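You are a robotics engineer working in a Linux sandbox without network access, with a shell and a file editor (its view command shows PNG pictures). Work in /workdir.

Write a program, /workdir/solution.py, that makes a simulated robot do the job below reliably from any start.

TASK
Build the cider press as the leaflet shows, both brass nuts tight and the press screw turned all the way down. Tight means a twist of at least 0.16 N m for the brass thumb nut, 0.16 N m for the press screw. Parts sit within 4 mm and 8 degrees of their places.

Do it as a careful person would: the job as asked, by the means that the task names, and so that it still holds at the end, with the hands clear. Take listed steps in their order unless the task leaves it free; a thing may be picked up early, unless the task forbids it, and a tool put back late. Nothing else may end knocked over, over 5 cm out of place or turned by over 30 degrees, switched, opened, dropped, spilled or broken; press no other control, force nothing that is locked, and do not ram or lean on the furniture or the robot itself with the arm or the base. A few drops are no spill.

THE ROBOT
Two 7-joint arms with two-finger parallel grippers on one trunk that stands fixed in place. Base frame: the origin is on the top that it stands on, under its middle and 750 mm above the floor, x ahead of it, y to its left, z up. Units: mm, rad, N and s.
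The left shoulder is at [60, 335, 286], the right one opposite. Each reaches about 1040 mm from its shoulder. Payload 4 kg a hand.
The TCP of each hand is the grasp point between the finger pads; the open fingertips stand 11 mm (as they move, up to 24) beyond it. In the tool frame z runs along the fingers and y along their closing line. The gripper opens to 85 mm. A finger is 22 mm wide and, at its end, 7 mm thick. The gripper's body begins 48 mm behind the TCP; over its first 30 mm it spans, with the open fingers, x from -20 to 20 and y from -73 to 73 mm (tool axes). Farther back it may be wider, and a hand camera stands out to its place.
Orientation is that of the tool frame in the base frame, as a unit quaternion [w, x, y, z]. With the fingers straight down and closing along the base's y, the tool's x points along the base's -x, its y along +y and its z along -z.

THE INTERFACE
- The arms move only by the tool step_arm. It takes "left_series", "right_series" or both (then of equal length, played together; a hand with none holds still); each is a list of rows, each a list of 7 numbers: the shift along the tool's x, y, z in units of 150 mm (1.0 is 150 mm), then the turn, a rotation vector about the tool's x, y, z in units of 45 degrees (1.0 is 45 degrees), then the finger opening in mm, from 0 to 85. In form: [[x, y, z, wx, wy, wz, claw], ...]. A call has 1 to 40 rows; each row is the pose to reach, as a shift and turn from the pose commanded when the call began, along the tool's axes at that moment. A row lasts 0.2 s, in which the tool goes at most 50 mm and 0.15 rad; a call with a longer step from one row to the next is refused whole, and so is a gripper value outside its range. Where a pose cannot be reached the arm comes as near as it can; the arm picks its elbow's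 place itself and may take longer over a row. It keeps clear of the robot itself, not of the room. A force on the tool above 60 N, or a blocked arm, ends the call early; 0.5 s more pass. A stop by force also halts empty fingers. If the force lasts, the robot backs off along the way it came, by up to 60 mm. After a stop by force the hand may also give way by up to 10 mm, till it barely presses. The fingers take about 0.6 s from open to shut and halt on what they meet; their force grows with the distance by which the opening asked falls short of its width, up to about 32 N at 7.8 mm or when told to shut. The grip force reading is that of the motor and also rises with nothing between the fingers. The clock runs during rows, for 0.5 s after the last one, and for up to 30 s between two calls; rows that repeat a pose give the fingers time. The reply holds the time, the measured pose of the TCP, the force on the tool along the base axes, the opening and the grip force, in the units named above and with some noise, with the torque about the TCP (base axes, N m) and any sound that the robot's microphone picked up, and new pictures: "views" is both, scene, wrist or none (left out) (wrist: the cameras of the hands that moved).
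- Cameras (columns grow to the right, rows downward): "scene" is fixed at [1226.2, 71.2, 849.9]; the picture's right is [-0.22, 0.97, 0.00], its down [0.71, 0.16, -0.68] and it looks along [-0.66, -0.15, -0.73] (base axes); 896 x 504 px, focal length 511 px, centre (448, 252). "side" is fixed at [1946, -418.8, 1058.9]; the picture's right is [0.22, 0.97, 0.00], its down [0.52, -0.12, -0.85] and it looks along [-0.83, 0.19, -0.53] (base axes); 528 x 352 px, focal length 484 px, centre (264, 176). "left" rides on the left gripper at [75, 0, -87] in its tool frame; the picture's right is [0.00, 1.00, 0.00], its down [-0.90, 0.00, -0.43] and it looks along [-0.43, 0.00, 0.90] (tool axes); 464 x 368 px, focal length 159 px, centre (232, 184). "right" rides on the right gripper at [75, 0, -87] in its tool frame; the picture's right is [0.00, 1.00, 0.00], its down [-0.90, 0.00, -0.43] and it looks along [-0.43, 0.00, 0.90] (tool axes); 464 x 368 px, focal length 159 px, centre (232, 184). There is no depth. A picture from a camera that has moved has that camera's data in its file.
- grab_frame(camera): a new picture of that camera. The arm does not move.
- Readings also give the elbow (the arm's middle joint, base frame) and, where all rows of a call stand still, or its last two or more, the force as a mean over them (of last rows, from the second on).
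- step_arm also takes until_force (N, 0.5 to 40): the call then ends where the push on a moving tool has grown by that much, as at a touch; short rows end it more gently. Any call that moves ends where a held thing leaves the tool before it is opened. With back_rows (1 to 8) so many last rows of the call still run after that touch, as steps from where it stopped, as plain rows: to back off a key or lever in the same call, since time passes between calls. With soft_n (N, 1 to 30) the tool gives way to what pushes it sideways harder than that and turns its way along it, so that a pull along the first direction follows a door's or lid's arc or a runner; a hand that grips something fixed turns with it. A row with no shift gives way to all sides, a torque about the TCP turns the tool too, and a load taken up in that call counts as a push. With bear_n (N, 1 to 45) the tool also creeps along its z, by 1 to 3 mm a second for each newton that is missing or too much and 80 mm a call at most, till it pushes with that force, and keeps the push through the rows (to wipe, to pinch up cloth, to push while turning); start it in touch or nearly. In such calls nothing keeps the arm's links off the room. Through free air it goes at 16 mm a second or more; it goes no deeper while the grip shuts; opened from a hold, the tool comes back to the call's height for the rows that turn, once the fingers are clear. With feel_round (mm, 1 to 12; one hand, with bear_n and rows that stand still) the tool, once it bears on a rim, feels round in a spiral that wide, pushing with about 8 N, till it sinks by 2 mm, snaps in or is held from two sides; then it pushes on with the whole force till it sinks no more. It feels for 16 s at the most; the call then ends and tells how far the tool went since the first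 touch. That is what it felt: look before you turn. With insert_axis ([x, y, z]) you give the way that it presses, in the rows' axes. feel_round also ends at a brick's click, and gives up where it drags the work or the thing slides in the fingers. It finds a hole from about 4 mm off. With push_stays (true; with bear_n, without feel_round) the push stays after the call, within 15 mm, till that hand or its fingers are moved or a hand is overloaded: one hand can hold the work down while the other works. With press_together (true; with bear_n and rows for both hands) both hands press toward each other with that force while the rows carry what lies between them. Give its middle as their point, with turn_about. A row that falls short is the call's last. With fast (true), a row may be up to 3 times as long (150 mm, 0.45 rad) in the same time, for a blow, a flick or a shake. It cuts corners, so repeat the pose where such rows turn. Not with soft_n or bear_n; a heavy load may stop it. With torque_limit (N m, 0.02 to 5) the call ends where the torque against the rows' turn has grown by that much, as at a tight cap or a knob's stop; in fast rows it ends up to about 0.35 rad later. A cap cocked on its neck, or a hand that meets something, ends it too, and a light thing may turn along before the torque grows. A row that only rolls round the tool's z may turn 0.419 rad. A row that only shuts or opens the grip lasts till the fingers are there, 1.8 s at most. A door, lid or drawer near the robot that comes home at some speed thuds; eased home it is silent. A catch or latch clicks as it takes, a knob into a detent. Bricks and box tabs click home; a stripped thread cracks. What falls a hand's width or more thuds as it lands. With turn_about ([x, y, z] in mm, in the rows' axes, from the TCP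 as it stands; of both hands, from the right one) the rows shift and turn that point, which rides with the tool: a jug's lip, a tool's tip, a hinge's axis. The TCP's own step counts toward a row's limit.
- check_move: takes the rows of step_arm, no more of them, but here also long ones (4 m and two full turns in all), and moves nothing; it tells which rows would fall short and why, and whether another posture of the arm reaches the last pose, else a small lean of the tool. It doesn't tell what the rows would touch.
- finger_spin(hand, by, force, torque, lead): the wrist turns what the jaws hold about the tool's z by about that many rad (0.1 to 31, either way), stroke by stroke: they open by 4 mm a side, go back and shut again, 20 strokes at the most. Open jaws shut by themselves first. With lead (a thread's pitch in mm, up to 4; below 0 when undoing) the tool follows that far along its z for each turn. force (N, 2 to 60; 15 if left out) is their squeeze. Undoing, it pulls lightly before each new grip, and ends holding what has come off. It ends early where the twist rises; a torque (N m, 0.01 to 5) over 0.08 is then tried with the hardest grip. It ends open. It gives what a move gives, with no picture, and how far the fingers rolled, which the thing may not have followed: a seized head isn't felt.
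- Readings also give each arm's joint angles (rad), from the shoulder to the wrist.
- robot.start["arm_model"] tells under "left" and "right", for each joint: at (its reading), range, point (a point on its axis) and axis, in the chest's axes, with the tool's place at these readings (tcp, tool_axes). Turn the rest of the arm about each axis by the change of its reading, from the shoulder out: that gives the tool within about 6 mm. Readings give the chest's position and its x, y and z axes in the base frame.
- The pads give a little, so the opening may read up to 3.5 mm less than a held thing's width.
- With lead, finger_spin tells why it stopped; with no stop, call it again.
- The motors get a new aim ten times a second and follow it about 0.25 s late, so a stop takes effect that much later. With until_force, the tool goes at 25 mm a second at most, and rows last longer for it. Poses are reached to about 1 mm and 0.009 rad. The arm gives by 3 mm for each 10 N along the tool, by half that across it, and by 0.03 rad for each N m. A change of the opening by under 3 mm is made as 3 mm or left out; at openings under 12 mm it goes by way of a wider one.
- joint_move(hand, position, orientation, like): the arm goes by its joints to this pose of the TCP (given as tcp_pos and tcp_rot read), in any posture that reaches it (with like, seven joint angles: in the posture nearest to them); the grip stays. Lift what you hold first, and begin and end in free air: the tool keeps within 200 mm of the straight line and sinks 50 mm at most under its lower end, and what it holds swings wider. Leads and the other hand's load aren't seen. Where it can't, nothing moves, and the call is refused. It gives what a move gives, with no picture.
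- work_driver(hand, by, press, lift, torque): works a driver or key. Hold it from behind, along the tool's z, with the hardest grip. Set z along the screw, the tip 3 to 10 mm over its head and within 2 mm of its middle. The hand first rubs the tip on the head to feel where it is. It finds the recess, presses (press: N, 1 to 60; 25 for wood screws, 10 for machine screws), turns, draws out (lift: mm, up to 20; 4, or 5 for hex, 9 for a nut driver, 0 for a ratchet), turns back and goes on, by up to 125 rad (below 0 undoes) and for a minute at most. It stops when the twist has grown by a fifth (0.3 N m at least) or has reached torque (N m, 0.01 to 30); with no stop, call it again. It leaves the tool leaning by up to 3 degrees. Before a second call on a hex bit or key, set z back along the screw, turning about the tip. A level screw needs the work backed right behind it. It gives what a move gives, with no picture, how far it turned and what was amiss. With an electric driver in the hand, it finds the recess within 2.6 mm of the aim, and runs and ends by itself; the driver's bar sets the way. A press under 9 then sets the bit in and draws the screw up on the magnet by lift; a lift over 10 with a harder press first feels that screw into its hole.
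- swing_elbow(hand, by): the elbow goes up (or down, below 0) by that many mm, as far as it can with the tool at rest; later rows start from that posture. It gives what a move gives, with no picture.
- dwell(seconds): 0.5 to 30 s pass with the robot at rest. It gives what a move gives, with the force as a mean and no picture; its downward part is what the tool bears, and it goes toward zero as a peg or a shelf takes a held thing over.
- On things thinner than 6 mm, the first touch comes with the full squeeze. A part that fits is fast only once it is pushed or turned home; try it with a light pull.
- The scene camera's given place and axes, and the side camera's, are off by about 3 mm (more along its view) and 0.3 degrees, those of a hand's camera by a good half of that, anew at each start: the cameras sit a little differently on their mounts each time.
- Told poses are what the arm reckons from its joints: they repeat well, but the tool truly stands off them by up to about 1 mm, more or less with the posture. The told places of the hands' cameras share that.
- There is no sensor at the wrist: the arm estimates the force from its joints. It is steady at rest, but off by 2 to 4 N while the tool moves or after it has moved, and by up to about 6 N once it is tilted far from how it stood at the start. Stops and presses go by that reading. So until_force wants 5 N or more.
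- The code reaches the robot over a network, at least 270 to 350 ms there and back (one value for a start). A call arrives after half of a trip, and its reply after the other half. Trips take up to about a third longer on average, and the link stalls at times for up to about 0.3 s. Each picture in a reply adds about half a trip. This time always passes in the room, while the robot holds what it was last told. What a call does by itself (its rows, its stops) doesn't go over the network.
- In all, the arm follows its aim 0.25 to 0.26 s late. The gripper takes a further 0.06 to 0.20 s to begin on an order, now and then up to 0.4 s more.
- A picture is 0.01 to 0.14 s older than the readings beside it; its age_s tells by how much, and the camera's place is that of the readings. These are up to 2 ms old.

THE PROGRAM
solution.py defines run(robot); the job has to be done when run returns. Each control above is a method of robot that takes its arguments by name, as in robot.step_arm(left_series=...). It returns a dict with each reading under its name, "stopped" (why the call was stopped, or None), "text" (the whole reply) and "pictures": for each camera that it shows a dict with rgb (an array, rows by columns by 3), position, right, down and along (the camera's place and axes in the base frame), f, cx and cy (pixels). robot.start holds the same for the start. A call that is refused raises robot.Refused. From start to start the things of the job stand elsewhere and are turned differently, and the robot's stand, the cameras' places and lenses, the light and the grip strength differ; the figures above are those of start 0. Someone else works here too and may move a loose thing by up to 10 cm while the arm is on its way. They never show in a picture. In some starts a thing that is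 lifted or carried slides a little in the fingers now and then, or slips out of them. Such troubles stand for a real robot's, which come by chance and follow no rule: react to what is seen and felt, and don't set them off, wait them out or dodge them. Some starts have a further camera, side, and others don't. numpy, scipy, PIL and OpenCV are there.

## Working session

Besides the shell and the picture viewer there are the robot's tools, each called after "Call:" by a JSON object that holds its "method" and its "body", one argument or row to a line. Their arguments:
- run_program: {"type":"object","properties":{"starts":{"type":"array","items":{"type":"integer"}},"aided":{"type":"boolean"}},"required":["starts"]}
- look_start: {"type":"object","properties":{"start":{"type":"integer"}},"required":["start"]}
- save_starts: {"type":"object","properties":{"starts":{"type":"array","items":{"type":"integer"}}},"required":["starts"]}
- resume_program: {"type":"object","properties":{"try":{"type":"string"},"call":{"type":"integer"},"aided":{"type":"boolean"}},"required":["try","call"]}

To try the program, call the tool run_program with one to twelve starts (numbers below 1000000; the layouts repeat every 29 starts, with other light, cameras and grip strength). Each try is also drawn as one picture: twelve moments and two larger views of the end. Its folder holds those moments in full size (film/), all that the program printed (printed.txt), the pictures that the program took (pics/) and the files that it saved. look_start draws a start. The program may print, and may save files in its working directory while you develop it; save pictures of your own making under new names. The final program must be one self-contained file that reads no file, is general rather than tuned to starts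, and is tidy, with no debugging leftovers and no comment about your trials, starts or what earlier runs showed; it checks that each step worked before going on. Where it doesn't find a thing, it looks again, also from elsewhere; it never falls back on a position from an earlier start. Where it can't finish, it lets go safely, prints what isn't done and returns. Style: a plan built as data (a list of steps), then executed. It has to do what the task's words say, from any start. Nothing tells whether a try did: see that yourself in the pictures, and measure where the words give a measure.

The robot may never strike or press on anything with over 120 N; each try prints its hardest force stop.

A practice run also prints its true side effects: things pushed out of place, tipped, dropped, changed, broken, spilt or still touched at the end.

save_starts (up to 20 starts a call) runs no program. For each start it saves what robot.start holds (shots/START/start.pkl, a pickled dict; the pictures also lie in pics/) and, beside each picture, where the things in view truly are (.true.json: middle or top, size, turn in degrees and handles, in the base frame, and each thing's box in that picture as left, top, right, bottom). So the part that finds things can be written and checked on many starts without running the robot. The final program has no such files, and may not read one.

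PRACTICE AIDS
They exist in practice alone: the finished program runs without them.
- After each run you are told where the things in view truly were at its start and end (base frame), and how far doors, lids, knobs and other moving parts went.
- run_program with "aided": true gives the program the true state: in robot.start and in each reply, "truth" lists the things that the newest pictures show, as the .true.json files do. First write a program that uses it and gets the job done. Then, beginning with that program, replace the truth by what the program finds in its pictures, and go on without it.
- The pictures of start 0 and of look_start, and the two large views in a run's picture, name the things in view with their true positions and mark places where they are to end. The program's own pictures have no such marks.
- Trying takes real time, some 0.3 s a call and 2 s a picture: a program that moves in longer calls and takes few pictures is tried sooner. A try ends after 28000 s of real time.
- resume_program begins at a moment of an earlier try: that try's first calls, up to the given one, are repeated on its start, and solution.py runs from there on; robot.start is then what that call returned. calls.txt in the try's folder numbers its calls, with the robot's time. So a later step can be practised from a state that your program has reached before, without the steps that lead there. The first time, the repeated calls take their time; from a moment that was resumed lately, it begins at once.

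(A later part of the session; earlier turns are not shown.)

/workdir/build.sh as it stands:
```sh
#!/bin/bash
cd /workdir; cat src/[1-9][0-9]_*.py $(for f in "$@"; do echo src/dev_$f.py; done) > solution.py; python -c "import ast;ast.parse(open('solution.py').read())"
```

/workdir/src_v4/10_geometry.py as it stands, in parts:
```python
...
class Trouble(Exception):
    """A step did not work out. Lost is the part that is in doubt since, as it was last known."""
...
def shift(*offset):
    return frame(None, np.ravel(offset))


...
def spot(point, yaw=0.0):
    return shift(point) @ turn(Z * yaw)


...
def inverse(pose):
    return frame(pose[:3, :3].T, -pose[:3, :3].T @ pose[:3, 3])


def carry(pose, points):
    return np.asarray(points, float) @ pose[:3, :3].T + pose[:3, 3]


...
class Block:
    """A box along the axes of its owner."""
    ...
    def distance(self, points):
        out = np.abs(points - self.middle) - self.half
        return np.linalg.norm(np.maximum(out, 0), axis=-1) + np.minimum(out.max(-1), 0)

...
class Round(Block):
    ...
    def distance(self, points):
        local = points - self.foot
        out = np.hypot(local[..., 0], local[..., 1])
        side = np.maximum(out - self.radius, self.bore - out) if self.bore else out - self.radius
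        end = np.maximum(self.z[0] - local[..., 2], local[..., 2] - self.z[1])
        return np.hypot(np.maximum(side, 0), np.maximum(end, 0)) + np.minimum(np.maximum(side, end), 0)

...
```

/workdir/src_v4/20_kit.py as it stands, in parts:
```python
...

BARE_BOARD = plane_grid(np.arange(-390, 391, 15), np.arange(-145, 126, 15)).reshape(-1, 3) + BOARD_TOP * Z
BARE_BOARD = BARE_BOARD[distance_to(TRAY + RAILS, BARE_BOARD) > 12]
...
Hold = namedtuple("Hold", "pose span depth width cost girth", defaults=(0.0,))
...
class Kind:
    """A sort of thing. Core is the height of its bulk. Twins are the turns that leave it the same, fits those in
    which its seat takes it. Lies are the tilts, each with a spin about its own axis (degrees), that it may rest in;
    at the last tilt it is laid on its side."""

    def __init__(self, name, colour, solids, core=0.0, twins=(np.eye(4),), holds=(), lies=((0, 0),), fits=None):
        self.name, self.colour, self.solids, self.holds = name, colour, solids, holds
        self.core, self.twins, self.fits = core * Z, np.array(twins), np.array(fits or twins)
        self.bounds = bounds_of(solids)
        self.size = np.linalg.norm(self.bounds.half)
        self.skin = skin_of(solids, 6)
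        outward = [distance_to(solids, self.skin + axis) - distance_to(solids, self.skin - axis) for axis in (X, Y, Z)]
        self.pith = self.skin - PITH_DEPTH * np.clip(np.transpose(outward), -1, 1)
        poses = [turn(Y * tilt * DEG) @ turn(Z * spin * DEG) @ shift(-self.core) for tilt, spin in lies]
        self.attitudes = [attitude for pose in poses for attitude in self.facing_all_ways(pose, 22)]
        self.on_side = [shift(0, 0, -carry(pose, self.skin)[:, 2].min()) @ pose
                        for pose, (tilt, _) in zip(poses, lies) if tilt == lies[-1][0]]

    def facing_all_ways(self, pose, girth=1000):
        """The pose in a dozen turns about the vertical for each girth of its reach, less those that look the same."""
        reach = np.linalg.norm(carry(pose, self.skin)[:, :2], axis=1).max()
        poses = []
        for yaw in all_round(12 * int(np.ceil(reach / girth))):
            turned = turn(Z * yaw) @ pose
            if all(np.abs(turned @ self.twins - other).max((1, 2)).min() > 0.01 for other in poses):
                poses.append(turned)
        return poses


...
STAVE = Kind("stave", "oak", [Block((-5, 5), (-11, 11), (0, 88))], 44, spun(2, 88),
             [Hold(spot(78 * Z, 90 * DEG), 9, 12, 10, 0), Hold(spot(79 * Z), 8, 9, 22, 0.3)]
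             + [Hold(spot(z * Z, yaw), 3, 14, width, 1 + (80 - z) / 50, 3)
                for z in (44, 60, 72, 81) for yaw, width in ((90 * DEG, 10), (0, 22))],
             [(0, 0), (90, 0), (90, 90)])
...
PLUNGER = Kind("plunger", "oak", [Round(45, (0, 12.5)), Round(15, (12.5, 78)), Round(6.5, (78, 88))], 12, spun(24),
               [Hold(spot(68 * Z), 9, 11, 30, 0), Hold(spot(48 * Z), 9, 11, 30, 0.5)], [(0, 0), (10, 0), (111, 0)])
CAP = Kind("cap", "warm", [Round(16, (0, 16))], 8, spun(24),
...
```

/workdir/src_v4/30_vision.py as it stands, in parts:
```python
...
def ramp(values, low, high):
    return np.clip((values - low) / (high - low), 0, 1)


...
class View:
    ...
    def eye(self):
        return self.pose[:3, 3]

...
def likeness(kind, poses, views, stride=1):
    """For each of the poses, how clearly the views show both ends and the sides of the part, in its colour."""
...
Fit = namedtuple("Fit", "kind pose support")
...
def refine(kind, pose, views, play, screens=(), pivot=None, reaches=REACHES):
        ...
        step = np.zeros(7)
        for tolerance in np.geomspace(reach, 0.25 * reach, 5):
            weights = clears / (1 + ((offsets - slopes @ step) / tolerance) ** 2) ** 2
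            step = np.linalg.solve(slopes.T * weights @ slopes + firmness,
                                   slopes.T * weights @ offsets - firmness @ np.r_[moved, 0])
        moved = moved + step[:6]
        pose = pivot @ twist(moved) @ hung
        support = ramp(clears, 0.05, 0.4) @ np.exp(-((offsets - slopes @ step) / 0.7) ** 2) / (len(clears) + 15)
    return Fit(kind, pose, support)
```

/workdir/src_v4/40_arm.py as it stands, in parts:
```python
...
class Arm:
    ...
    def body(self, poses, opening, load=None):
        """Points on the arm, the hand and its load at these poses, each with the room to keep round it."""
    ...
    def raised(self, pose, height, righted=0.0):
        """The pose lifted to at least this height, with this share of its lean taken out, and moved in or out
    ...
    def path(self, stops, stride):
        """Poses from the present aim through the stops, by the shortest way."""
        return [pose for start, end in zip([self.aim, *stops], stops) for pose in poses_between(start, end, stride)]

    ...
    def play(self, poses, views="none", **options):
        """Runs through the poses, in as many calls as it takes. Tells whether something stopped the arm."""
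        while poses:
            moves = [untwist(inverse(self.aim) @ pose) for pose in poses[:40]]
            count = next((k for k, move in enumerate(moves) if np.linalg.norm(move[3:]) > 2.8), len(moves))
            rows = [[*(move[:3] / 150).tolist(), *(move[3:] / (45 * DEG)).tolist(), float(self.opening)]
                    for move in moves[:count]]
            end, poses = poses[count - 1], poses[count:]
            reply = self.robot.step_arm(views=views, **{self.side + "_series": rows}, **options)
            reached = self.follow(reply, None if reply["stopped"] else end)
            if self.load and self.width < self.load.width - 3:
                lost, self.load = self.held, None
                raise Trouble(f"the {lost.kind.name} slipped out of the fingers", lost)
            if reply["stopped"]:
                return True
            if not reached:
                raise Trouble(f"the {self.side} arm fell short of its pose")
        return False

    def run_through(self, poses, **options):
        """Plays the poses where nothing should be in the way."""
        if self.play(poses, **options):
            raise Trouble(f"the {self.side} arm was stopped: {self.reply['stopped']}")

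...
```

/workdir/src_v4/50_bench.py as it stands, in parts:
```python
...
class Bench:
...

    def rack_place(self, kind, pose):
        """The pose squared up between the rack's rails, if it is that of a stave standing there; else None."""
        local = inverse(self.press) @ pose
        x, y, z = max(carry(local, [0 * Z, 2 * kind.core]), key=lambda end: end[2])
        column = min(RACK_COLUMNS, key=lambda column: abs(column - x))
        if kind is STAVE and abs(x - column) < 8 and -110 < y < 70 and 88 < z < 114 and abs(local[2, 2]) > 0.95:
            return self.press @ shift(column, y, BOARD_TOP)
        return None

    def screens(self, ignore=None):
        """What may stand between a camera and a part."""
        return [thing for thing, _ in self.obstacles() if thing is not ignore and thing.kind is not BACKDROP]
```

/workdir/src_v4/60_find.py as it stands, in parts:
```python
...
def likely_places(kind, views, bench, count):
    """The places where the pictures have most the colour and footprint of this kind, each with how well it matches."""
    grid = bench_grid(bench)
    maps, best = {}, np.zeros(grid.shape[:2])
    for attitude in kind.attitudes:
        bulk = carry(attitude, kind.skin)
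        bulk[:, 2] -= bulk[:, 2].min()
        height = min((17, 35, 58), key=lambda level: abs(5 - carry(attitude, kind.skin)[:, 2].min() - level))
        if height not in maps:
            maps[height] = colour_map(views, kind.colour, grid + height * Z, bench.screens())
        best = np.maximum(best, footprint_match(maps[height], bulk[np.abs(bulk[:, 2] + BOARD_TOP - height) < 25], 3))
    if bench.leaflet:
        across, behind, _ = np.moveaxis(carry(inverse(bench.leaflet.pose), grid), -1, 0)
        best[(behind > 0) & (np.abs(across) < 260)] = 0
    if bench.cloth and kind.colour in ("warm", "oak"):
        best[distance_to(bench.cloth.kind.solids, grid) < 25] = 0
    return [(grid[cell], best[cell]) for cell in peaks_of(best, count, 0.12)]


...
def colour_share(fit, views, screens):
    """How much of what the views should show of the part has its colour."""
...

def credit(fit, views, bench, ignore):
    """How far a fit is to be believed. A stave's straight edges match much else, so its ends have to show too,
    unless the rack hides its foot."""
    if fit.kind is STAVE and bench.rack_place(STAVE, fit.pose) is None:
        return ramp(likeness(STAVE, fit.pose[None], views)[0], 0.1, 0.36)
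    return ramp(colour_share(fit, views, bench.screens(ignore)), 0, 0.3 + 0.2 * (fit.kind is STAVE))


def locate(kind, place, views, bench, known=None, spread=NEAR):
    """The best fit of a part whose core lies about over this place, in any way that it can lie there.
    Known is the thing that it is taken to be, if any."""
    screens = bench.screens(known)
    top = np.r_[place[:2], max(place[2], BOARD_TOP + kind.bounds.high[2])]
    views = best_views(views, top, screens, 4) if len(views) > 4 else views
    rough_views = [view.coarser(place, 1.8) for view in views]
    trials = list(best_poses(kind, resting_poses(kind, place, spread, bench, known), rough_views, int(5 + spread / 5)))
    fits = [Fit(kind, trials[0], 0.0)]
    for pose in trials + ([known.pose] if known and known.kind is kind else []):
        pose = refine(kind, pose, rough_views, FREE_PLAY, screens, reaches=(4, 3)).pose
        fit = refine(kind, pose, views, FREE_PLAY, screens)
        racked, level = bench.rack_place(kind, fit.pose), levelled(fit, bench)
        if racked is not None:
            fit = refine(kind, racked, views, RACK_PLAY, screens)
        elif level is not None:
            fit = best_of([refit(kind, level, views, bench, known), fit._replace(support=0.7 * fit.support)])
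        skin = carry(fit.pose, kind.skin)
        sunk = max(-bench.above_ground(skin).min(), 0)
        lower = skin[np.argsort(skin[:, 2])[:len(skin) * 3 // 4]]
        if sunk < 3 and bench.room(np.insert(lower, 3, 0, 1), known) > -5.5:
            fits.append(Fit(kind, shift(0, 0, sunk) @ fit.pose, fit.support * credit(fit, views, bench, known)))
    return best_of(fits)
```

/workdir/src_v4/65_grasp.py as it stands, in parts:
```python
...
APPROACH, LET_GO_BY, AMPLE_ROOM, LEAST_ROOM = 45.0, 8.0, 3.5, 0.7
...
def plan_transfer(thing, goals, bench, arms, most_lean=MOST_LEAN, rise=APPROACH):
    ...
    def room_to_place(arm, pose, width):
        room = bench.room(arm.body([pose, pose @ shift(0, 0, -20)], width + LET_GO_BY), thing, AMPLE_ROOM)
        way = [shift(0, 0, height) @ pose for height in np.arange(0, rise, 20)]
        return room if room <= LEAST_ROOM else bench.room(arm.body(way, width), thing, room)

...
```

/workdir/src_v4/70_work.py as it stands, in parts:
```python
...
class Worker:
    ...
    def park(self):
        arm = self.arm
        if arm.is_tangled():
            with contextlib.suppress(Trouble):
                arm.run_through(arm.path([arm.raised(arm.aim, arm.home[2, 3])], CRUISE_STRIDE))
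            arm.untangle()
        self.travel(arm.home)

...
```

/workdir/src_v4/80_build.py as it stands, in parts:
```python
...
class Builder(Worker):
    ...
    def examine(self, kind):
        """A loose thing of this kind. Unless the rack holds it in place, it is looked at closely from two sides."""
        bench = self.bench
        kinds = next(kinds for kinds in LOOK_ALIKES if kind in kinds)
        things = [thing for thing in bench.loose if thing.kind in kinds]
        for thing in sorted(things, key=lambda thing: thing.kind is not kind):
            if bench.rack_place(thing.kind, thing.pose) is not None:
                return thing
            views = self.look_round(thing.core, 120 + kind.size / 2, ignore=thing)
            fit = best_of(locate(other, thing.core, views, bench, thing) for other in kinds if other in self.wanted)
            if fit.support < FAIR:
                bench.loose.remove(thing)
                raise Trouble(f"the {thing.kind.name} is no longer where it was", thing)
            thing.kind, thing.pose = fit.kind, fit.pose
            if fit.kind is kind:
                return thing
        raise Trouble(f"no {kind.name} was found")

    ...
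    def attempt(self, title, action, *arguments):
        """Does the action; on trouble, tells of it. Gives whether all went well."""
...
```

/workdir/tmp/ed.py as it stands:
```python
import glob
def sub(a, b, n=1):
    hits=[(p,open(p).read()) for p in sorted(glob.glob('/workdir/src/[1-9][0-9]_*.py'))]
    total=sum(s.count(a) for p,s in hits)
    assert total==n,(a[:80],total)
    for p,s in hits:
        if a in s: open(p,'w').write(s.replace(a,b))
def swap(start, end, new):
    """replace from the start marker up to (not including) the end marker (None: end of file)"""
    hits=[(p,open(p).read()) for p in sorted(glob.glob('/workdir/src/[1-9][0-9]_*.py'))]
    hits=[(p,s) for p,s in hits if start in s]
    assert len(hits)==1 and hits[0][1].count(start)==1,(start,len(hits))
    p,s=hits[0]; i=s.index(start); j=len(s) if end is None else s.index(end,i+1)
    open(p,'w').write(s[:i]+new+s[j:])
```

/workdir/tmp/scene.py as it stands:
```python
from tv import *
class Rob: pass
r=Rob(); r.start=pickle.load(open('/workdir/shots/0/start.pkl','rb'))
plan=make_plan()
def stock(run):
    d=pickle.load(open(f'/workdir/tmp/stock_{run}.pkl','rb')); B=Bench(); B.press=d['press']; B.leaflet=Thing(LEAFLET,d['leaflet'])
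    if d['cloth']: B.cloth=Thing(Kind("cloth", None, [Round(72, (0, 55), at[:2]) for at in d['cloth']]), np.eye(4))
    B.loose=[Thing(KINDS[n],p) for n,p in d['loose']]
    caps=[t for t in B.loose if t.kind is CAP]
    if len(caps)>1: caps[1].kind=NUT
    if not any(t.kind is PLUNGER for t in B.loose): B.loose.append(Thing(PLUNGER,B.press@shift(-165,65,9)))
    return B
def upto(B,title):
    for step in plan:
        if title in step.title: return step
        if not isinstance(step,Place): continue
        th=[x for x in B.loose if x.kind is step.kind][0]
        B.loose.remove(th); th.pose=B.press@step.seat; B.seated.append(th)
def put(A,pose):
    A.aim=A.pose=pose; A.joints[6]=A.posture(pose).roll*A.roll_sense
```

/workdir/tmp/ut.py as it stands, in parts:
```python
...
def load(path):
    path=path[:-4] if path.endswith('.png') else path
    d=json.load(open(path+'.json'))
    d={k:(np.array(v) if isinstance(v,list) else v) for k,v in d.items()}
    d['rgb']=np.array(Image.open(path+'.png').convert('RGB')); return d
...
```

```bash
cd /workdir/tmp && cat > e6.py <<'E'
from ed import *
# retreat is checked in full
sub('''        room = bench.room(arm.body([pose, pose @ shift(0, 0, -20)], width + LET_GO_BY), thing, AMPLE_ROOM)
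''','''        retreat = [pose @ shift(0, 0, -back) for back in (0, 22, APPROACH)]
        room = bench.room(arm.body(retreat, width + LET_GO_BY), thing, AMPLE_ROOM)
''')
# plunger's edges
sub('''    at the last tilt it is laid on its side."""

    def __init__(self, name, colour, solids, core=0.0, twins=(np.eye(4),), holds=(), lies=((0, 0),), fits=None):
        self.name, self.colour, self.solids, self.holds = name, colour, solids, holds
''','''    at the last tilt it is laid on its side. Contrast is the share of its edges that can stand out in a picture."""

    def __init__(self, name, colour, solids, core=0.0, twins=(np.eye(4),), holds=(), lies=((0, 0),), fits=None,
                 contrast=1.0):
        self.name, self.colour, self.solids, self.holds, self.contrast = name, colour, solids, holds, contrast
''')
sub('''Hold(spot(48 * Z), 9, 11, 30, 0.5)], [(0, 0), (10, 0), (111, 0)])''','''Hold(spot(48 * Z), 9, 11, 30, 0.5)], [(0, 0), (10, 0), (111, 0)],
               contrast=0.72)''')
sub('''    return Fit(kind, pose, support)
''','''    return Fit(kind, pose, support / kind.contrast)
''')
# brass over the rack
sub('''BARE_BOARD = plane_grid''','''OVER_RACK = Block((-385, -210), (-115, 75), (-50, 200))
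BARE_BOARD = plane_grid''')
sub('''    def rack_place(self''','''    def doubt_of(self, kind, points):
        """How much of its credit a sighting loses at these points: the shadows in the rack look like brass."""
        return 0.3 * (kind.colour == "warm") * (OVER_RACK.distance(carry(inverse(self.press), points)) < 0)

    def rack_place(self''')
sub('''    if bench.leaflet:
        across, behind''','''    best *= (1 - bench.doubt_of(kind, grid)) ** 2
    if bench.leaflet:
        across, behind''')
swap('def credit(fit','def locate','''def credit(fit, views, bench, ignore):
    """How far a fit is to be believed. A stave's straight edges match much else, so its ends have to show too,
    unless the rack hides its foot."""
    kind = fit.kind
    if kind is STAVE and bench.rack_place(kind, fit.pose) is None:
        return ramp(likeness(kind, fit.pose[None], views)[0], 0.1, 0.36)
    coloured = ramp(colour_share(fit, views, bench.screens(ignore)), 0, 0.5 if kind is STAVE else 0.3)
    return coloured * (1 - bench.doubt_of(kind, carry(fit.pose, kind.core)))


''')
sub('''        raise Trouble(f"no {kind.name} was found")''','''        bench.loose = [thing for thing in bench.loose if thing not in things]
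        raise Trouble(f"no {kind.name} was found")''')
# a part that turns in the fingers is still held
sub('''            if self.load and self.width < self.load.width - 3:
                lost, self.load = self.held, None
                raise Trouble(f"the {lost.kind.name} slipped out of the fingers", lost)
''','''            if self.load:
                self.check_load()
''')
sub('''    def run_through(self''','''    def check_load(self):
        part, narrower = self.held, self.load.width - self.width
        if self.width < 3 or "left the tool" in (self.reply["stopped"] or ""):
            self.load = None
            raise Trouble(f"the {part.kind.name} slipped out of the fingers", part)
        if narrower > 3:
            self.load = self.load._replace(width=self.width)
            raise Trouble(f"the {part.kind.name} turned in the fingers")

    def run_through(self''')
sub('''        with contextlib.suppress(Trouble):
            arm.play(arm.path([arm.raised(arm.aim, arm.aim[2, 3] + APPROACH)], 8.0), until_force=25)
''','''        way_up = arm.path([arm.raised(arm.aim, arm.aim[2, 3] + APPROACH)], 8.0)
        self.attempt("lift the hand", lambda: arm.play(way_up, until_force=25))
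''')
E
python e6.py; grep -h "left the tool" ../runs/02[1-7]*/log.txt | cut -c1-160 | head -30; grep -h -B2 "slipped" ../runs/02[1237]*/log.txt | grep -c "left the tool";  grep -h "slipped" ../runs/02[1237]*/log.txt | wc -l
```

```text
   #69 step_arm t=209.0 heard: thud | stopped in row 9 (left hand): the held thing left the tool; the commanded pose is now the measured one
   #203 step_arm t=575.6 heard: thud | stopped in row 13 (left hand): the held thing left the tool; the commanded pose is now the measured one
   #441 step_arm t=1117.0 stopped in row 6 (left hand): the held thing left the tool; the commanded pose is now the measured one
   #126 step_arm t=353.2 heard: thud | stopped in row 9 (left hand): the held thing left the tool; the commanded pose is now the measured one
   #252 step_arm t=756.4 stopped in row 5 (left hand): the held thing left the tool; the commanded pose is now the measured one
   #273 step_arm t=805.8 heard: thud | stopped in row 7 (left hand): the held thing left the tool; the commanded pose is now the measured one
   #317 step_arm t=935.6 stopped in row 4 (left hand): the held thing left the tool; the commanded pose is now the measured one
   #294 step_arm t=705.3 heard: thud | stopped in row 4 (left hand): the held thing left the tool; the commanded pose is now the measured one
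   #388 step_arm t=1015.0 stopped in row 4 (left hand): the held thing left the tool; the commanded pose is now the measured one
   #445 step_arm t=1160.2 heard: thud | stopped in row 10 (left hand): the held thing left the tool; the commanded pose is now the measured one
   #344 step_arm t=874.5 heard: thud | stopped in row 6 (left hand): the held thing left the tool; the commanded pose is now the measured one
   #172 step_arm t=450.0 heard: thud | stopped in row 10 (left hand): the held thing left the tool; the commanded pose is now the measured one
   #553 step_arm t=1760.8 heard: thud | stopped in row 5 (left hand): the held thing left the tool; the commanded pose is now the measured one
!! put the screw into the beam: the left arm was stopped: stopped in row 5 (left hand): the held thing left the tool; the commanded pose is now the measured one
10
72
```

```bash
cd /workdir/tmp && cat > e7.py <<'E'
from ed import *
sub('''            if self.load:
                self.check_load()
''','''            if self.load and self.width < self.load.width - 3:
                raise self.load_trouble()
''')
swap('    def check_load(self)','    def run_through','''    def load_trouble(self):
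        """What it means that the fingers have shut further on their load."""
        part = self.held
        if self.width < 3 or "left the tool" in (self.reply["stopped"] or ""):
            self.load = None
            return Trouble(f"the {part.kind.name} slipped out of the fingers", part)
        self.load = self.load._replace(width=self.width)
        return Trouble(f"the {part.kind.name} turned in the fingers")

''')
E
python e7.py; awk 'length>120{print FILENAME": "FNR}' ../src/[1-9]*.py; sed -n 60,110p dry.py; (OMP_NUM_THREADS=1 timeout 560 python -u dry.py all 0 15 > o1.txt 2>&1 & OMP_NUM_THREADS=1 timeout 560 python -u dry.py all 15 29 > o2.txt 2>&1; wait); cat o1.txt o2.txt | cut -c1-140 | grep -v "^ *stave" | tail -60
```

```text
    B=[s for s in STAT[n:] if bad(s)]
    if verbose or B or not ok: print('  ',' > '.join(CUR['plans']),'%.0fs'%(time.time()-t))
    for s in B: show(s)
    return ok,len(B),len(CUR['plans'])
def random_screw(B,rng):
    th=[t for t in B.loose if t.kind is SCREW][0]
    while True:
        x,y=rng.uniform(-260,150),rng.uniform(-200,200)
        z=34 if -150<y<128 else 25
        pose=B.press@spot((x,y,z),rng.uniform(0,7))@turn(Y*90*DEG)@turn(Z*30*DEG)@shift(-SCREW.core)
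        if B.room(np.insert(carry(pose,SCREW.skin),3,0,1),th)>-0.8 and B.room_beside(np.insert(carry(pose,SCREW.skin),3,0,1),th,9)>2: th.pose=pose; return
if __name__=='__main__':
    if sys.argv[1]=='all':
        for run in RUNS[int(sys.argv[2]):int(sys.argv[3])]:
            b=builder(stock(run)); print(run)
            for step in plan:
                if isinstance(step,Place): do(b,step,step.kind is not STAVE)
    if sys.argv[1]=='screw':
        res=[]
        for seed in range(int(sys.argv[2]),int(sys.argv[3])):
            rng=np.random.default_rng(seed); B=stock(RUNS[seed%len(RUNS)]); step=upto(B,'put the screw')
            if seed>=len(RUNS): random_screw(B,rng)
            b=builder(B); print(seed,end=''); res.append(do(b,step))
        res=np.array(res); print('ok',res[:,0].mean(),'bad',(res[:,1]>0).mean(),'moves',res[:,2].mean())
    if sys.argv[1]=='drop':
        kind=KINDS[sys.argv[2]]; res=[]
        for seed in range(int(sys.argv[3]),int(sys.argv[4])):
            rng=np.random.default_rng(seed); B=stock(RUNS[seed%len(RUNS)])
            steps=[s for s in plan if isinstance(s,Place) and s.kind is kind]; step=upto(B,steps[rng.integers(len(steps))].title)
            th=[t for t in B.loose if t.kind is kind][0]
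            while True:
                x,y=rng.uniform(-330,400),rng.uniform(-200,190)
                lies=[np.eye(4)]*(kind is not STAVE)+kind.on_side+([shift(0,0,15.5)@turn(X*np.pi)] if kind is NUT else [])
                lie=lies[rng.integers(len(lies))]
                pose=B.press@spot((x,y,9 if -156<y<134 else 0),rng.uniform(0,7))@lie
                sk=np.insert(carry(pose,kind.skin),3,0,1)
                if B.room(sk,th)>-0.8 and B.room_beside(sk,th,9)>0.5: th.pose=pose; break
            B.loose.sort(key=lambda t:t is not th)
            b=builder(B); print(seed,end=''); CUR['only']=th; res.append(do(b,step))
        res=np.array(res); print('ok',res[:,0].mean(),'bad',(res[:,1]>0).mean(),'moves',res[:,2].mean())
    print('travel cpu',CUR.get('t'))
   beam(265,-61,18 t0 a-111) l w34 z2.5 0/0 e0.66/1.00 3s
   nut(428,-131,10 t0 a-40) l w28 z11.5 47/47 e1.00/1.00 > nut(210,-50,19 t0 a0) l w28 z3.5 0/0 e1.00/1.00 6s
   nut(117,-163,15 t58 a-95) r w28 z13.0 15/60 e1.00/1.00 > nut(210,-50,19 t0 a0) l w28 z3.5 0/0 e1.00/1.00 4s
   screw(-59,-148,33 t92 a118) l w49 z47.7 58/40 e0.84/1.00 4s
017_start29
   hoop(266,52,17 t0 a140) l w6 z6.0 0/0 e1.00/1.00 5s
   plunger(-165,64,21 t0 a-28) l w30 z57.0 0/0 e1.00/1.00 2s
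   cap(282,-153,17 t0 a46) l w32 z6.3 20/20 e1.00/1.00 3s
   beam(266,-60,18 t0 a-129) l w34 z2.5 0/0 e0.66/1.00 3s
   nut(412,-51,12 t28 a-7) l w28 z13.0 32/60 e0.90/0.78 > nut(270,-10,19 t0 a0) l w28 z3.5 0/0 e1.00/1.00 6s
   nut(357,-159,15 t34 a-93) l w28 z13.0 28/60 e0.91/0.78 > nut(270,-10,19 t0 a0) l w28 z3.5 0/0 e1.00/1.00 5s
   screw(-181,-22,34 t91 a83) r w54 z50.1 31/60 e1.00/0.88 5s
017_start33
   hoop(265,53,17 t0 a-116) l w6 z6.0 0/0 e1.00/1.00 4s
   plunger(-165,65,21 t0 a-62) l w30 z57.0 0/0 e1.00/1.00 5s
   cap(148,-122,17 t0 a-22) l w32 z2.5 0/0 e0.53/1.00 4s
   beam(265,-60,18 t0 a-53) l w34 z2.5 0/0 e0.66/1.00 2s
   nut(66,-165,11 t14 a-87) r w28 z7.4 14/0 e0.55/0.98 4s
   nut(312,-116,19 t0 a4) l w28 z7.3 20/20 e1.00/1.00 > nut(210,-50,19 t0 a0) l w28 z3.5 0/0 e1.00/1.00 4s
   screw(-64,181,25 t68 a157) l w49 z55.5 30/60 e1.00/1.00 4s
017_start35
   hoop(290,50,17 t0 a135) l w6 z6.0 0/0 e1.00/1.00 4s
   plunger(-165,65,21 t0 a0) l w30 z57.0 0/0 e1.00/1.00 2s
   cap(137,-145,17 t0 a-65) l w32 z4.4 10/10 e1.00/1.00 3s
   beam(265,-62,18 t0 a-150) l w34 z2.5 0/0 e0.67/1.00 3s
   nut(367,-131,19 t0 a-65) l w28 z11.5 47/47 e1.00/1.00 > nut(270,-10,19 t0 a0) l w28 z3.5 0/0 e1.00/1.00 6s
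   nut(264,-166,11 t16 a-91) l w28 z10.6 24/40 e1.00/1.00 > nut(210,-70,19 t0 a0) l w28 z3.5 0/0 e0.97/1.00 5s
   screw(-147,-33,32 t91 a-1) l w18 z55.0 10/10 e1.00/1.00 > screw(250,50,33 t90 a30) l w54 z48.6 43/47 e1.00/1.00 66s
017_start38
   hoop(264,52,17 t0 a177) l w6 z6.0 0/0 e1.00/1.00 4s
   plunger(-165,65,21 t0 a-86) l w30 z57.0 0/0 e1.00/1.00 2s
   cap(44,-147,17 t0 a-46) l w32 z2.5 0/0 e1.00/1.00 4s
   beam(429,-98,9 t0 a124) l w22 z10.5 47/47 e1.00/1.00 4s
   nut(312,-111,19 t0 a-34) l w28 z5.4 10/10 e0.74/1.00 > nut(210,-90,19 t0 a0) l w28 z3.5 0/0 e1.00/1.00 3s
   nut(105,-164,14 t52 a-87) l w28 z13.0 14/60 e1.00/0.86 > nut(210,-90,19 t0 a0) l w28 z3.5 0/0 e1.00/1.00 5s
   screw(-172,-98,33 t89 a83) r w54 z50.1 29/60 e1.00/1.00 5s
017_start41
   hoop(286,66,17 t0 a-37) l w6 z6.0 0/0 e1.00/1.00 3s
   plunger(-165,65,21 t0 a57) l w30 z57.0 0/0 e1.00/1.00 2s
   cap(46,-144,17 t0 a-153) l w32 z2.5 0/0 e1.00/1.00 4s
   beam(263,-58,18 t0 a2) l w34 z2.5 0/0 e0.94/1.00 3s
   nut(328,-116,19 t0 a-12) l w28 z7.3 20/20 e1.00/1.00 > nut(210,-30,19 t0 a0) l w28 z3.5 0/0 e1.00/1.00 4s
   nut(274,-140,19 t0 a-107) l w28 z5.4 10/10 e0.67/1.00 > nut(210,-90,19 t0 a0) l w28 z3.5 0/0 e0.99/1.00 3s
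   screw(-154,-32,32 t91 a15) l w18 z55.0 21/20 e1.00/0.87 > screw(210,-90,33 t90 a180) l w54 z48.6 43/47 e1.00/1.00 75s
017_start42
   hoop(265,52,17 t0 a175) l w6 z6.0 0/0 e1.00/1.00 4s
   plunger(-165,65,21 t0 a-72) l w30 z57.0 0/0 e1.00/1.00 2s
   cap(209,-112,17 t0 a161) l w32 z4.4 10/10 e1.00/1.00 4s
   beam(265,-61,18 t0 a28) l w34 z2.5 0/0 e0.66/1.00 2s
   nut(111,-153,19 t0 a80) r w28 z3.5 0/0 e0.47/0.99 3s
   nut(398,-58,19 t0 a-27) l w28 z7.3 20/20 e1.00/1.00 > nut(210,-50,19 t0 a0) l w28 z3.5 0/0 e1.00/1.00 4s
   screw(42,124,34 t89 a-7) l w49 z48.6 50/47 e1.00/1.00 4s
017_start46
   hoop(281,85,17 t0 a-107) l w6 z6.0 0/0 e1.00/1.00 4s
   plunger(-165,65,21 t0 a-69) l w30 z57.0 0/0 e1.00/1.00 2s
   cap(195,-160,14 t32 a-91) l w32 z6.3 12/40 e0.55/1.00 5s
   beam(264,-62,18 t0 a-137) l w34 z2.5 0/0 e0.67/1.00 3s
   nut(426,-120,10 t0 a-84) l w28 z11.5 47/47 e1.00/1.00 > nut(210,-50,19 t0 a0) l w28 z3.5 0/0 e1.00/1.00 6s
   nut(114,-151,19 t0 a-56) r w28 z3.5 0/0 e0.41/0.80 3s
travel cpu None
```

```bash
cd /workdir && grep -c -E "TROUBLE|BAD" tmp/o1.txt
./build.sh common trace && rm -rf src_v4 && cp -r src src_v4
```

```text
0
```

Call:
{"method": "run_program", "body": {
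  "starts": [26,20,14,15,16,18]
}}

```text
start 26: the program ran to its end; ended at 1702 s after 456 calls; force stops 0; side effects: none; picture: runs/028_start26/film.png
truly, at the start (base frame, mm): oak stave middle [283.0, -304.0, 53.0], turned 45.0 degrees; oak stave middle [313.0, -274.0, 53.0], turned 45.0 degrees; oak stave middle [342.0, -245.0, 53.0], turned 45.0 degrees; oak stave middle [372.0, -215.0, 53.0], turned 45.0 degrees; oak stave middle [241.0, -262.0, 53.0], turned 45.0 degrees; oak stave middle [270.0, -232.0, 53.0], turned 45.0 degrees; oak stave middle [300.0, -202.0, 53.0], turned 45.0 degrees; oak stave middle [330.0, -172.0, 53.0], turned 45.0 degrees; oak stave middle [198.0, -219.0, 53.0], turned 45.0 degrees; oak stave middle [228.0, -189.0, 53.0], turned 45.0 degrees; oak stave middle [257.0, -160.0, 53.0], turned 45.0 degrees; oak stave middle [287.0, -130.0, 53.0], turned 45.0 degrees; iron hoop middle [672.0, 314.0, 17.0], turned 43.0 degrees; oak plunger middle [322.0, -60.0, 53.0], turned 45.0 degrees; thrust cap middle [607.0, 123.0, 17.0], turned -163.0 degrees; press beam middle [734.0, 227.0, 18.0], turned 47.0 degrees
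truly, at the end (base frame, mm): oak stave middle [458.0, -35.0, 71.0], turned 60.0 degrees; oak stave middle [438.0, 37.0, 71.0], turned -30.0 degrees; oak stave middle [537.0, 11.0, 71.0], turned 180.0 degrees; oak stave middle [511.0, 57.0, 71.0], turned 60.0 degrees; oak stave middle [431.0, 11.0, 71.0], turned 0.0 degrees; oak stave middle [511.0, -35.0, 71.0], turned 120.0 degrees; oak stave middle [457.0, 57.0, 71.0], turned -60.0 degrees; oak stave middle [531.0, 37.0, 71.0], turned 30.0 degrees; oak stave middle [485.0, -42.0, 71.0], turned 90.0 degrees; oak stave middle [438.0, -16.0, 71.0], turned 30.0 degrees; oak stave middle [530.0, -15.0, 71.0], turned 150.0 degrees; oak stave middle [484.0, 63.0, 71.0], turned 90.0 degrees; iron hoop middle [484.0, 11.0, 100.0], turned 45.0 degrees; oak plunger middle [484.0, 10.0, 86.0], turned -94.0 degrees; thrust cap middle [484.0, 10.0, 128.0], turned 62.0 degrees; press beam middle [485.0, 11.0, 160.0], turned -135.0 degrees
The press is built.

start 20: the program ran to its end; ended at 2081 s after 616 calls; force stops 0; side effects: none; picture: runs/028_start20/film.png
truly, at the start (base frame, mm): oak stave middle [283.0, -304.0, 53.0], turned 45.0 degrees; oak stave middle [313.0, -274.0, 53.0], turned 45.0 degrees; oak stave middle [342.0, -245.0, 53.0], turned 45.0 degrees; oak stave middle [372.0, -215.0, 53.0], turned 45.0 degrees; oak stave middle [241.0, -262.0, 53.0], turned 45.0 degrees; oak stave middle [270.0, -232.0, 53.0], turned 45.0 degrees; oak stave middle [300.0, -202.0, 53.0], turned 45.0 degrees; oak stave middle [330.0, -172.0, 53.0], turned 45.0 degrees; oak stave middle [198.0, -219.0, 53.0], turned 45.0 degrees; oak stave middle [228.0, -189.0, 53.0], turned 45.0 degrees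; oak stave middle [257.0, -160.0, 53.0], turned 45.0 degrees; oak stave middle [287.0, -130.0, 53.0], turned 45.0 degrees; iron hoop middle [635.0, 235.0, 17.0], turned 45.0 degrees; oak plunger middle [322.0, -60.0, 53.0], turned 45.0 degrees; thrust cap middle [725.0, 42.0, 17.0], turned 100.0 degrees; press beam middle [716.0, 154.0, 18.0], turned 45.0 degrees
truly, at the end (base frame, mm): oak stave middle [458.0, -35.0, 71.0], turned 60.0 degrees; oak stave middle [438.0, 37.0, 71.0], turned -30.0 degrees; oak stave middle [537.0, 10.0, 71.0], turned -180.0 degrees; oak stave middle [431.0, 11.0, 71.0], turned 0.0 degrees; oak stave middle [511.0, -36.0, 71.0], turned 120.0 degrees; oak stave middle [458.0, 56.0, 71.0], turned -60.0 degrees; oak stave middle [530.0, 37.0, 71.0], turned 30.0 degrees; oak stave middle [485.0, -43.0, 71.0], turned 90.0 degrees; oak stave middle [438.0, -16.0, 71.0], turned 32.0 degrees; oak stave middle [530.0, -16.0, 71.0], turned 150.0 degrees; oak stave middle [484.0, 63.0, 71.0], turned 90.0 degrees; iron hoop middle [484.0, 11.0, 100.0], turned 45.0 degrees; oak plunger middle [485.0, 11.0, 86.0], turned 29.0 degrees; thrust cap middle [485.0, 11.0, 128.0], turned 175.0 degrees; press beam middle [485.0, 11.0, 160.0], turned 45.0 degrees; brass thumb nut middle [424.0, -50.0, 173.0], turned 142.0 degrees
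set stave 2: the stave slipped out of the fingers
put nut 2 on: the nut slipped out of the fingers
The press is built.

start 14: the program ran to its end; ended at 1860 s after 518 calls; force stops 0; side effects: none; picture: runs/028_start14/film.png
truly, at the start (base frame, mm): oak stave middle [283.0, -304.0, 53.0], turned 45.0 degrees; oak stave middle [313.0, -274.0, 53.0], turned 45.0 degrees; oak stave middle [342.0, -245.0, 53.0], turned 45.0 degrees; oak stave middle [372.0, -215.0, 53.0], turned 45.0 degrees; oak stave middle [241.0, -262.0, 53.0], turned 45.0 degrees; oak stave middle [270.0, -232.0, 53.0], turned 45.0 degrees; oak stave middle [300.0, -202.0, 53.0], turned 45.0 degrees; oak stave middle [330.0, -172.0, 53.0], turned 45.0 degrees; oak stave middle [198.0, -219.0, 53.0], turned 45.0 degrees; oak stave middle [228.0, -189.0, 53.0], turned 45.0 degrees; oak stave middle [257.0, -160.0, 53.0], turned 45.0 degrees; oak stave middle [287.0, -130.0, 53.0], turned 45.0 degrees; iron hoop middle [635.0, 235.0, 17.0], turned 45.0 degrees; oak plunger middle [322.0, -60.0, 53.0], turned 45.0 degrees; thrust cap middle [708.0, 70.0, 17.0], turned 71.0 degrees; press beam middle [716.0, 154.0, 18.0], turned 45.0 degrees
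truly, at the end (base frame, mm): oak stave middle [458.0, -36.0, 71.0], turned 60.0 degrees; oak stave middle [438.0, 38.0, 71.0], turned -30.0 degrees; oak stave middle [538.0, 10.0, 71.0], turned 180.0 degrees; oak stave middle [432.0, 10.0, 71.0], turned 0.0 degrees; oak stave middle [511.0, -35.0, 71.0], turned 120.0 degrees; oak stave middle [458.0, 57.0, 71.0], turned -60.0 degrees; oak stave middle [531.0, 37.0, 71.0], turned 30.0 degrees; oak stave middle [484.0, -42.0, 71.0], turned 90.0 degrees; oak stave middle [438.0, -15.0, 71.0], turned 30.0 degrees; oak stave middle [531.0, -16.0, 71.0], turned 150.0 degrees; oak stave middle [484.0, 63.0, 71.0], turned 90.0 degrees; iron hoop middle [484.0, 11.0, 100.0], turned 45.0 degrees; oak plunger middle [484.0, 11.0, 86.0], turned -145.0 degrees; thrust cap middle [485.0, 11.0, 128.0], turned 115.0 degrees; press beam middle [484.0, 11.0, 159.0], turned 45.0 degrees; brass thumb nut middle [545.0, 72.0, 173.0], turned -114.0 degrees
put nut 1 on: the nut slipped out of the fingers
The press is built.

start 15: the program ran to its end; ended at 1867 s after 525 calls; force stops 0; side effects: none; picture: runs/028_start15/film.png
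truly, at the start (base frame, mm): oak stave middle [283.0, -233.0, 53.0], turned 45.0 degrees; oak stave middle [313.0, -204.0, 53.0], turned 45.0 degrees; oak stave middle [342.0, -174.0, 53.0], turned 45.0 degrees; oak stave middle [372.0, -144.0, 53.0], turned 45.0 degrees; oak stave middle [240.0, -191.0, 53.0], turned 45.0 degrees; oak stave middle [270.0, -161.0, 53.0], turned 45.0 degrees; oak stave middle [300.0, -132.0, 53.0], turned 45.0 degrees; oak stave middle [330.0, -102.0, 53.0], turned 45.0 degrees; oak stave middle [198.0, -148.0, 53.0], turned 45.0 degrees; oak stave middle [228.0, -119.0, 53.0], turned 45.0 degrees; oak stave middle [257.0, -89.0, 53.0], turned 45.0 degrees; oak stave middle [287.0, -59.0, 53.0], turned 45.0 degrees; iron hoop middle [635.0, 305.0, 17.0], turned 45.0 degrees; oak plunger middle [322.0, 11.0, 53.0], turned 45.0 degrees; thrust cap middle [650.0, 17.0, 14.0], turned 113.0 degrees; press beam middle [716.0, 225.0, 18.0], turned 45.0 degrees
truly, at the end (base frame, mm): oak stave middle [458.0, 35.0, 71.0], turned 60.0 degrees; oak stave middle [438.0, 108.0, 71.0], turned -30.0 degrees; oak stave middle [538.0, 81.0, 71.0], turned 180.0 degrees; oak stave middle [511.0, 127.0, 71.0], turned 60.0 degrees; oak stave middle [431.0, 81.0, 71.0], turned 0.0 degrees; oak stave middle [511.0, 35.0, 71.0], turned 120.0 degrees; oak stave middle [457.0, 127.0, 71.0], turned -60.0 degrees; oak stave middle [530.0, 107.0, 71.0], turned 30.0 degrees; oak stave middle [484.0, 28.0, 71.0], turned 90.0 degrees; oak stave middle [438.0, 55.0, 71.0], turned 30.0 degrees; oak stave middle [530.0, 54.0, 71.0], turned 150.0 degrees; oak stave middle [484.0, 134.0, 71.0], turned 90.0 degrees; iron hoop middle [484.0, 82.0, 100.0],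 turned 45.0 degrees; oak plunger middle [486.0, 81.0, 86.0], turned -96.0 degrees; thrust cap middle [486.0, 81.0, 128.0], turned 174.0 degrees; press beam middle [484.0, 81.0, 159.0], turned 45.0 degrees
put the plunger in: the plunger is no longer where it was
The press is built.

start 16: the program ran to its end; ended at 1729 s after 455 calls; force stops 0; side effects: none; picture: runs/028_start16/film.png
truly, at the start (base frame, mm): oak stave middle [283.0, -304.0, 53.0], turned 45.0 degrees; oak stave middle [313.0, -274.0, 53.0], turned 45.0 degrees; oak stave middle [342.0, -245.0, 53.0], turned 45.0 degrees; oak stave middle [372.0, -215.0, 53.0], turned 45.0 degrees; oak stave middle [241.0, -262.0, 53.0], turned 45.0 degrees; oak stave middle [270.0, -232.0, 53.0], turned 45.0 degrees; oak stave middle [300.0, -202.0, 53.0], turned 45.0 degrees; oak stave middle [330.0, -172.0, 53.0], turned 45.0 degrees; oak stave middle [198.0, -219.0, 53.0], turned 45.0 degrees; oak stave middle [228.0, -189.0, 53.0], turned 45.0 degrees; oak stave middle [257.0, -160.0, 53.0], turned 45.0 degrees; oak stave middle [287.0, -130.0, 53.0], turned 45.0 degrees; iron hoop middle [635.0, 235.0, 17.0], turned 45.0 degrees; oak plunger middle [322.0, -60.0, 53.0], turned 45.0 degrees; thrust cap middle [644.0, -61.0, 14.0], turned -179.0 degrees; press beam middle [716.0, 154.0, 18.0], turned 45.0 degrees
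truly, at the end (base frame, mm): oak stave middle [458.0, -36.0, 71.0], turned 60.0 degrees; oak stave middle [438.0, 38.0, 71.0], turned -30.0 degrees; oak stave middle [538.0, 11.0, 71.0], turned -180.0 degrees; oak stave middle [510.0, 56.0, 71.0], turned 60.0 degrees; oak stave middle [431.0, 11.0, 71.0], turned 0.0 degrees; oak stave middle [510.0, -35.0, 71.0], turned 120.0 degrees; oak stave middle [458.0, 57.0, 71.0], turned -60.0 degrees; oak stave middle [530.0, 37.0, 71.0], turned 30.0 degrees; oak stave middle [485.0, -42.0, 71.0], turned 90.0 degrees; oak stave middle [438.0, -16.0, 71.0], turned 30.0 degrees; oak stave middle [530.0, -15.0, 71.0], turned 150.0 degrees; oak stave middle [484.0, 64.0, 71.0], turned 90.0 degrees; iron hoop middle [484.0, 11.0, 100.0], turned 45.0 degrees; oak plunger middle [485.0, 11.0, 86.0], turned -95.0 degrees; thrust cap middle [485.0, 11.0, 128.0], turned -167.0 degrees; press beam middle [484.0, 11.0, 160.0], turned 44.0 degrees
The press is built.

start 18: the program ran to its end; ended at 3334 s after 1137 calls; force stops 0; side effects: cp screw on the floor; picture: runs/028_start18/film.png
truly, at the start (base frame, mm): oak stave middle [283.0, -304.0, 53.0], turned 45.0 degrees; oak stave middle [313.0, -274.0, 53.0], turned 45.0 degrees; oak stave middle [342.0, -245.0, 53.0], turned 45.0 degrees; oak stave middle [372.0, -215.0, 53.0], turned 45.0 degrees; oak stave middle [241.0, -262.0, 53.0], turned 45.0 degrees; oak stave middle [270.0, -232.0, 53.0], turned 45.0 degrees; oak stave middle [300.0, -202.0, 53.0], turned 45.0 degrees; oak stave middle [330.0, -172.0, 53.0], turned 45.0 degrees; oak stave middle [198.0, -219.0, 53.0], turned 45.0 degrees; oak stave middle [228.0, -189.0, 53.0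], turned 45.0 degrees; oak stave middle [257.0, -160.0, 53.0], turned 45.0 degrees; oak stave middle [287.0, -130.0, 53.0], turned 45.0 degrees; iron hoop middle [635.0, 235.0, 17.0], turned 45.0 degrees; oak plunger middle [322.0, -60.0, 53.0], turned 45.0 degrees; thrust cap middle [746.0, 38.0, 13.0], turned 180.0 degrees; press beam middle [716.0, 154.0, 18.0], turned 45.0 degrees
truly, at the end (base frame, mm): oak stave middle [458.0, -35.0, 71.0], turned 60.0 degrees; oak stave middle [439.0, 37.0, 71.0], turned -30.0 degrees; oak stave middle [538.0, 10.0, 71.0], turned 180.0 degrees; oak stave middle [510.0, 56.0, 71.0], turned 60.0 degrees; oak stave middle [511.0, -35.0, 71.0], turned 120.0 degrees; oak stave middle [459.0, 56.0, 71.0], turned -60.0 degrees; oak stave middle [530.0, 37.0, 71.0], turned 30.0 degrees; oak stave middle [484.0, -43.0, 71.0], turned 90.0 degrees; oak stave middle [438.0, -16.0, 71.0], turned 30.0 degrees; oak stave middle [530.0, -15.0, 71.0], turned 150.0 degrees; iron hoop middle [484.0, 11.0, 100.0], turned 45.0 degrees; oak plunger middle [485.0, 11.0, 86.0], turned -90.0 degrees; thrust cap middle [485.0, 11.0, 128.0], turned 117.0 degrees; press beam middle [484.0, 10.0, 160.0], turned -135.0 degrees; brass thumb nut middle [424.0, -50.0, 173.0], turned 81.0 degrees; brass thumb nut middle [545.0, 71.0, 173.0], turned -15.0 degrees
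put the screw into the beam: the screw slipped out of the fingers
put the screw into the beam: the left arm fell short of its pose
put the screw into the beam: no screw was found
put the screw into the beam: no screw was found
put the screw into the beam: the left arm fell short of its pose
put the screw into the beam: no screw was found
put the screw into the beam: no screw was found
put the screw into the beam: no screw was found
put the screw into the beam: no screw was found
put the screw into the beam: no screw was found
Not done: put the screw into the beam; turn the screw down
```

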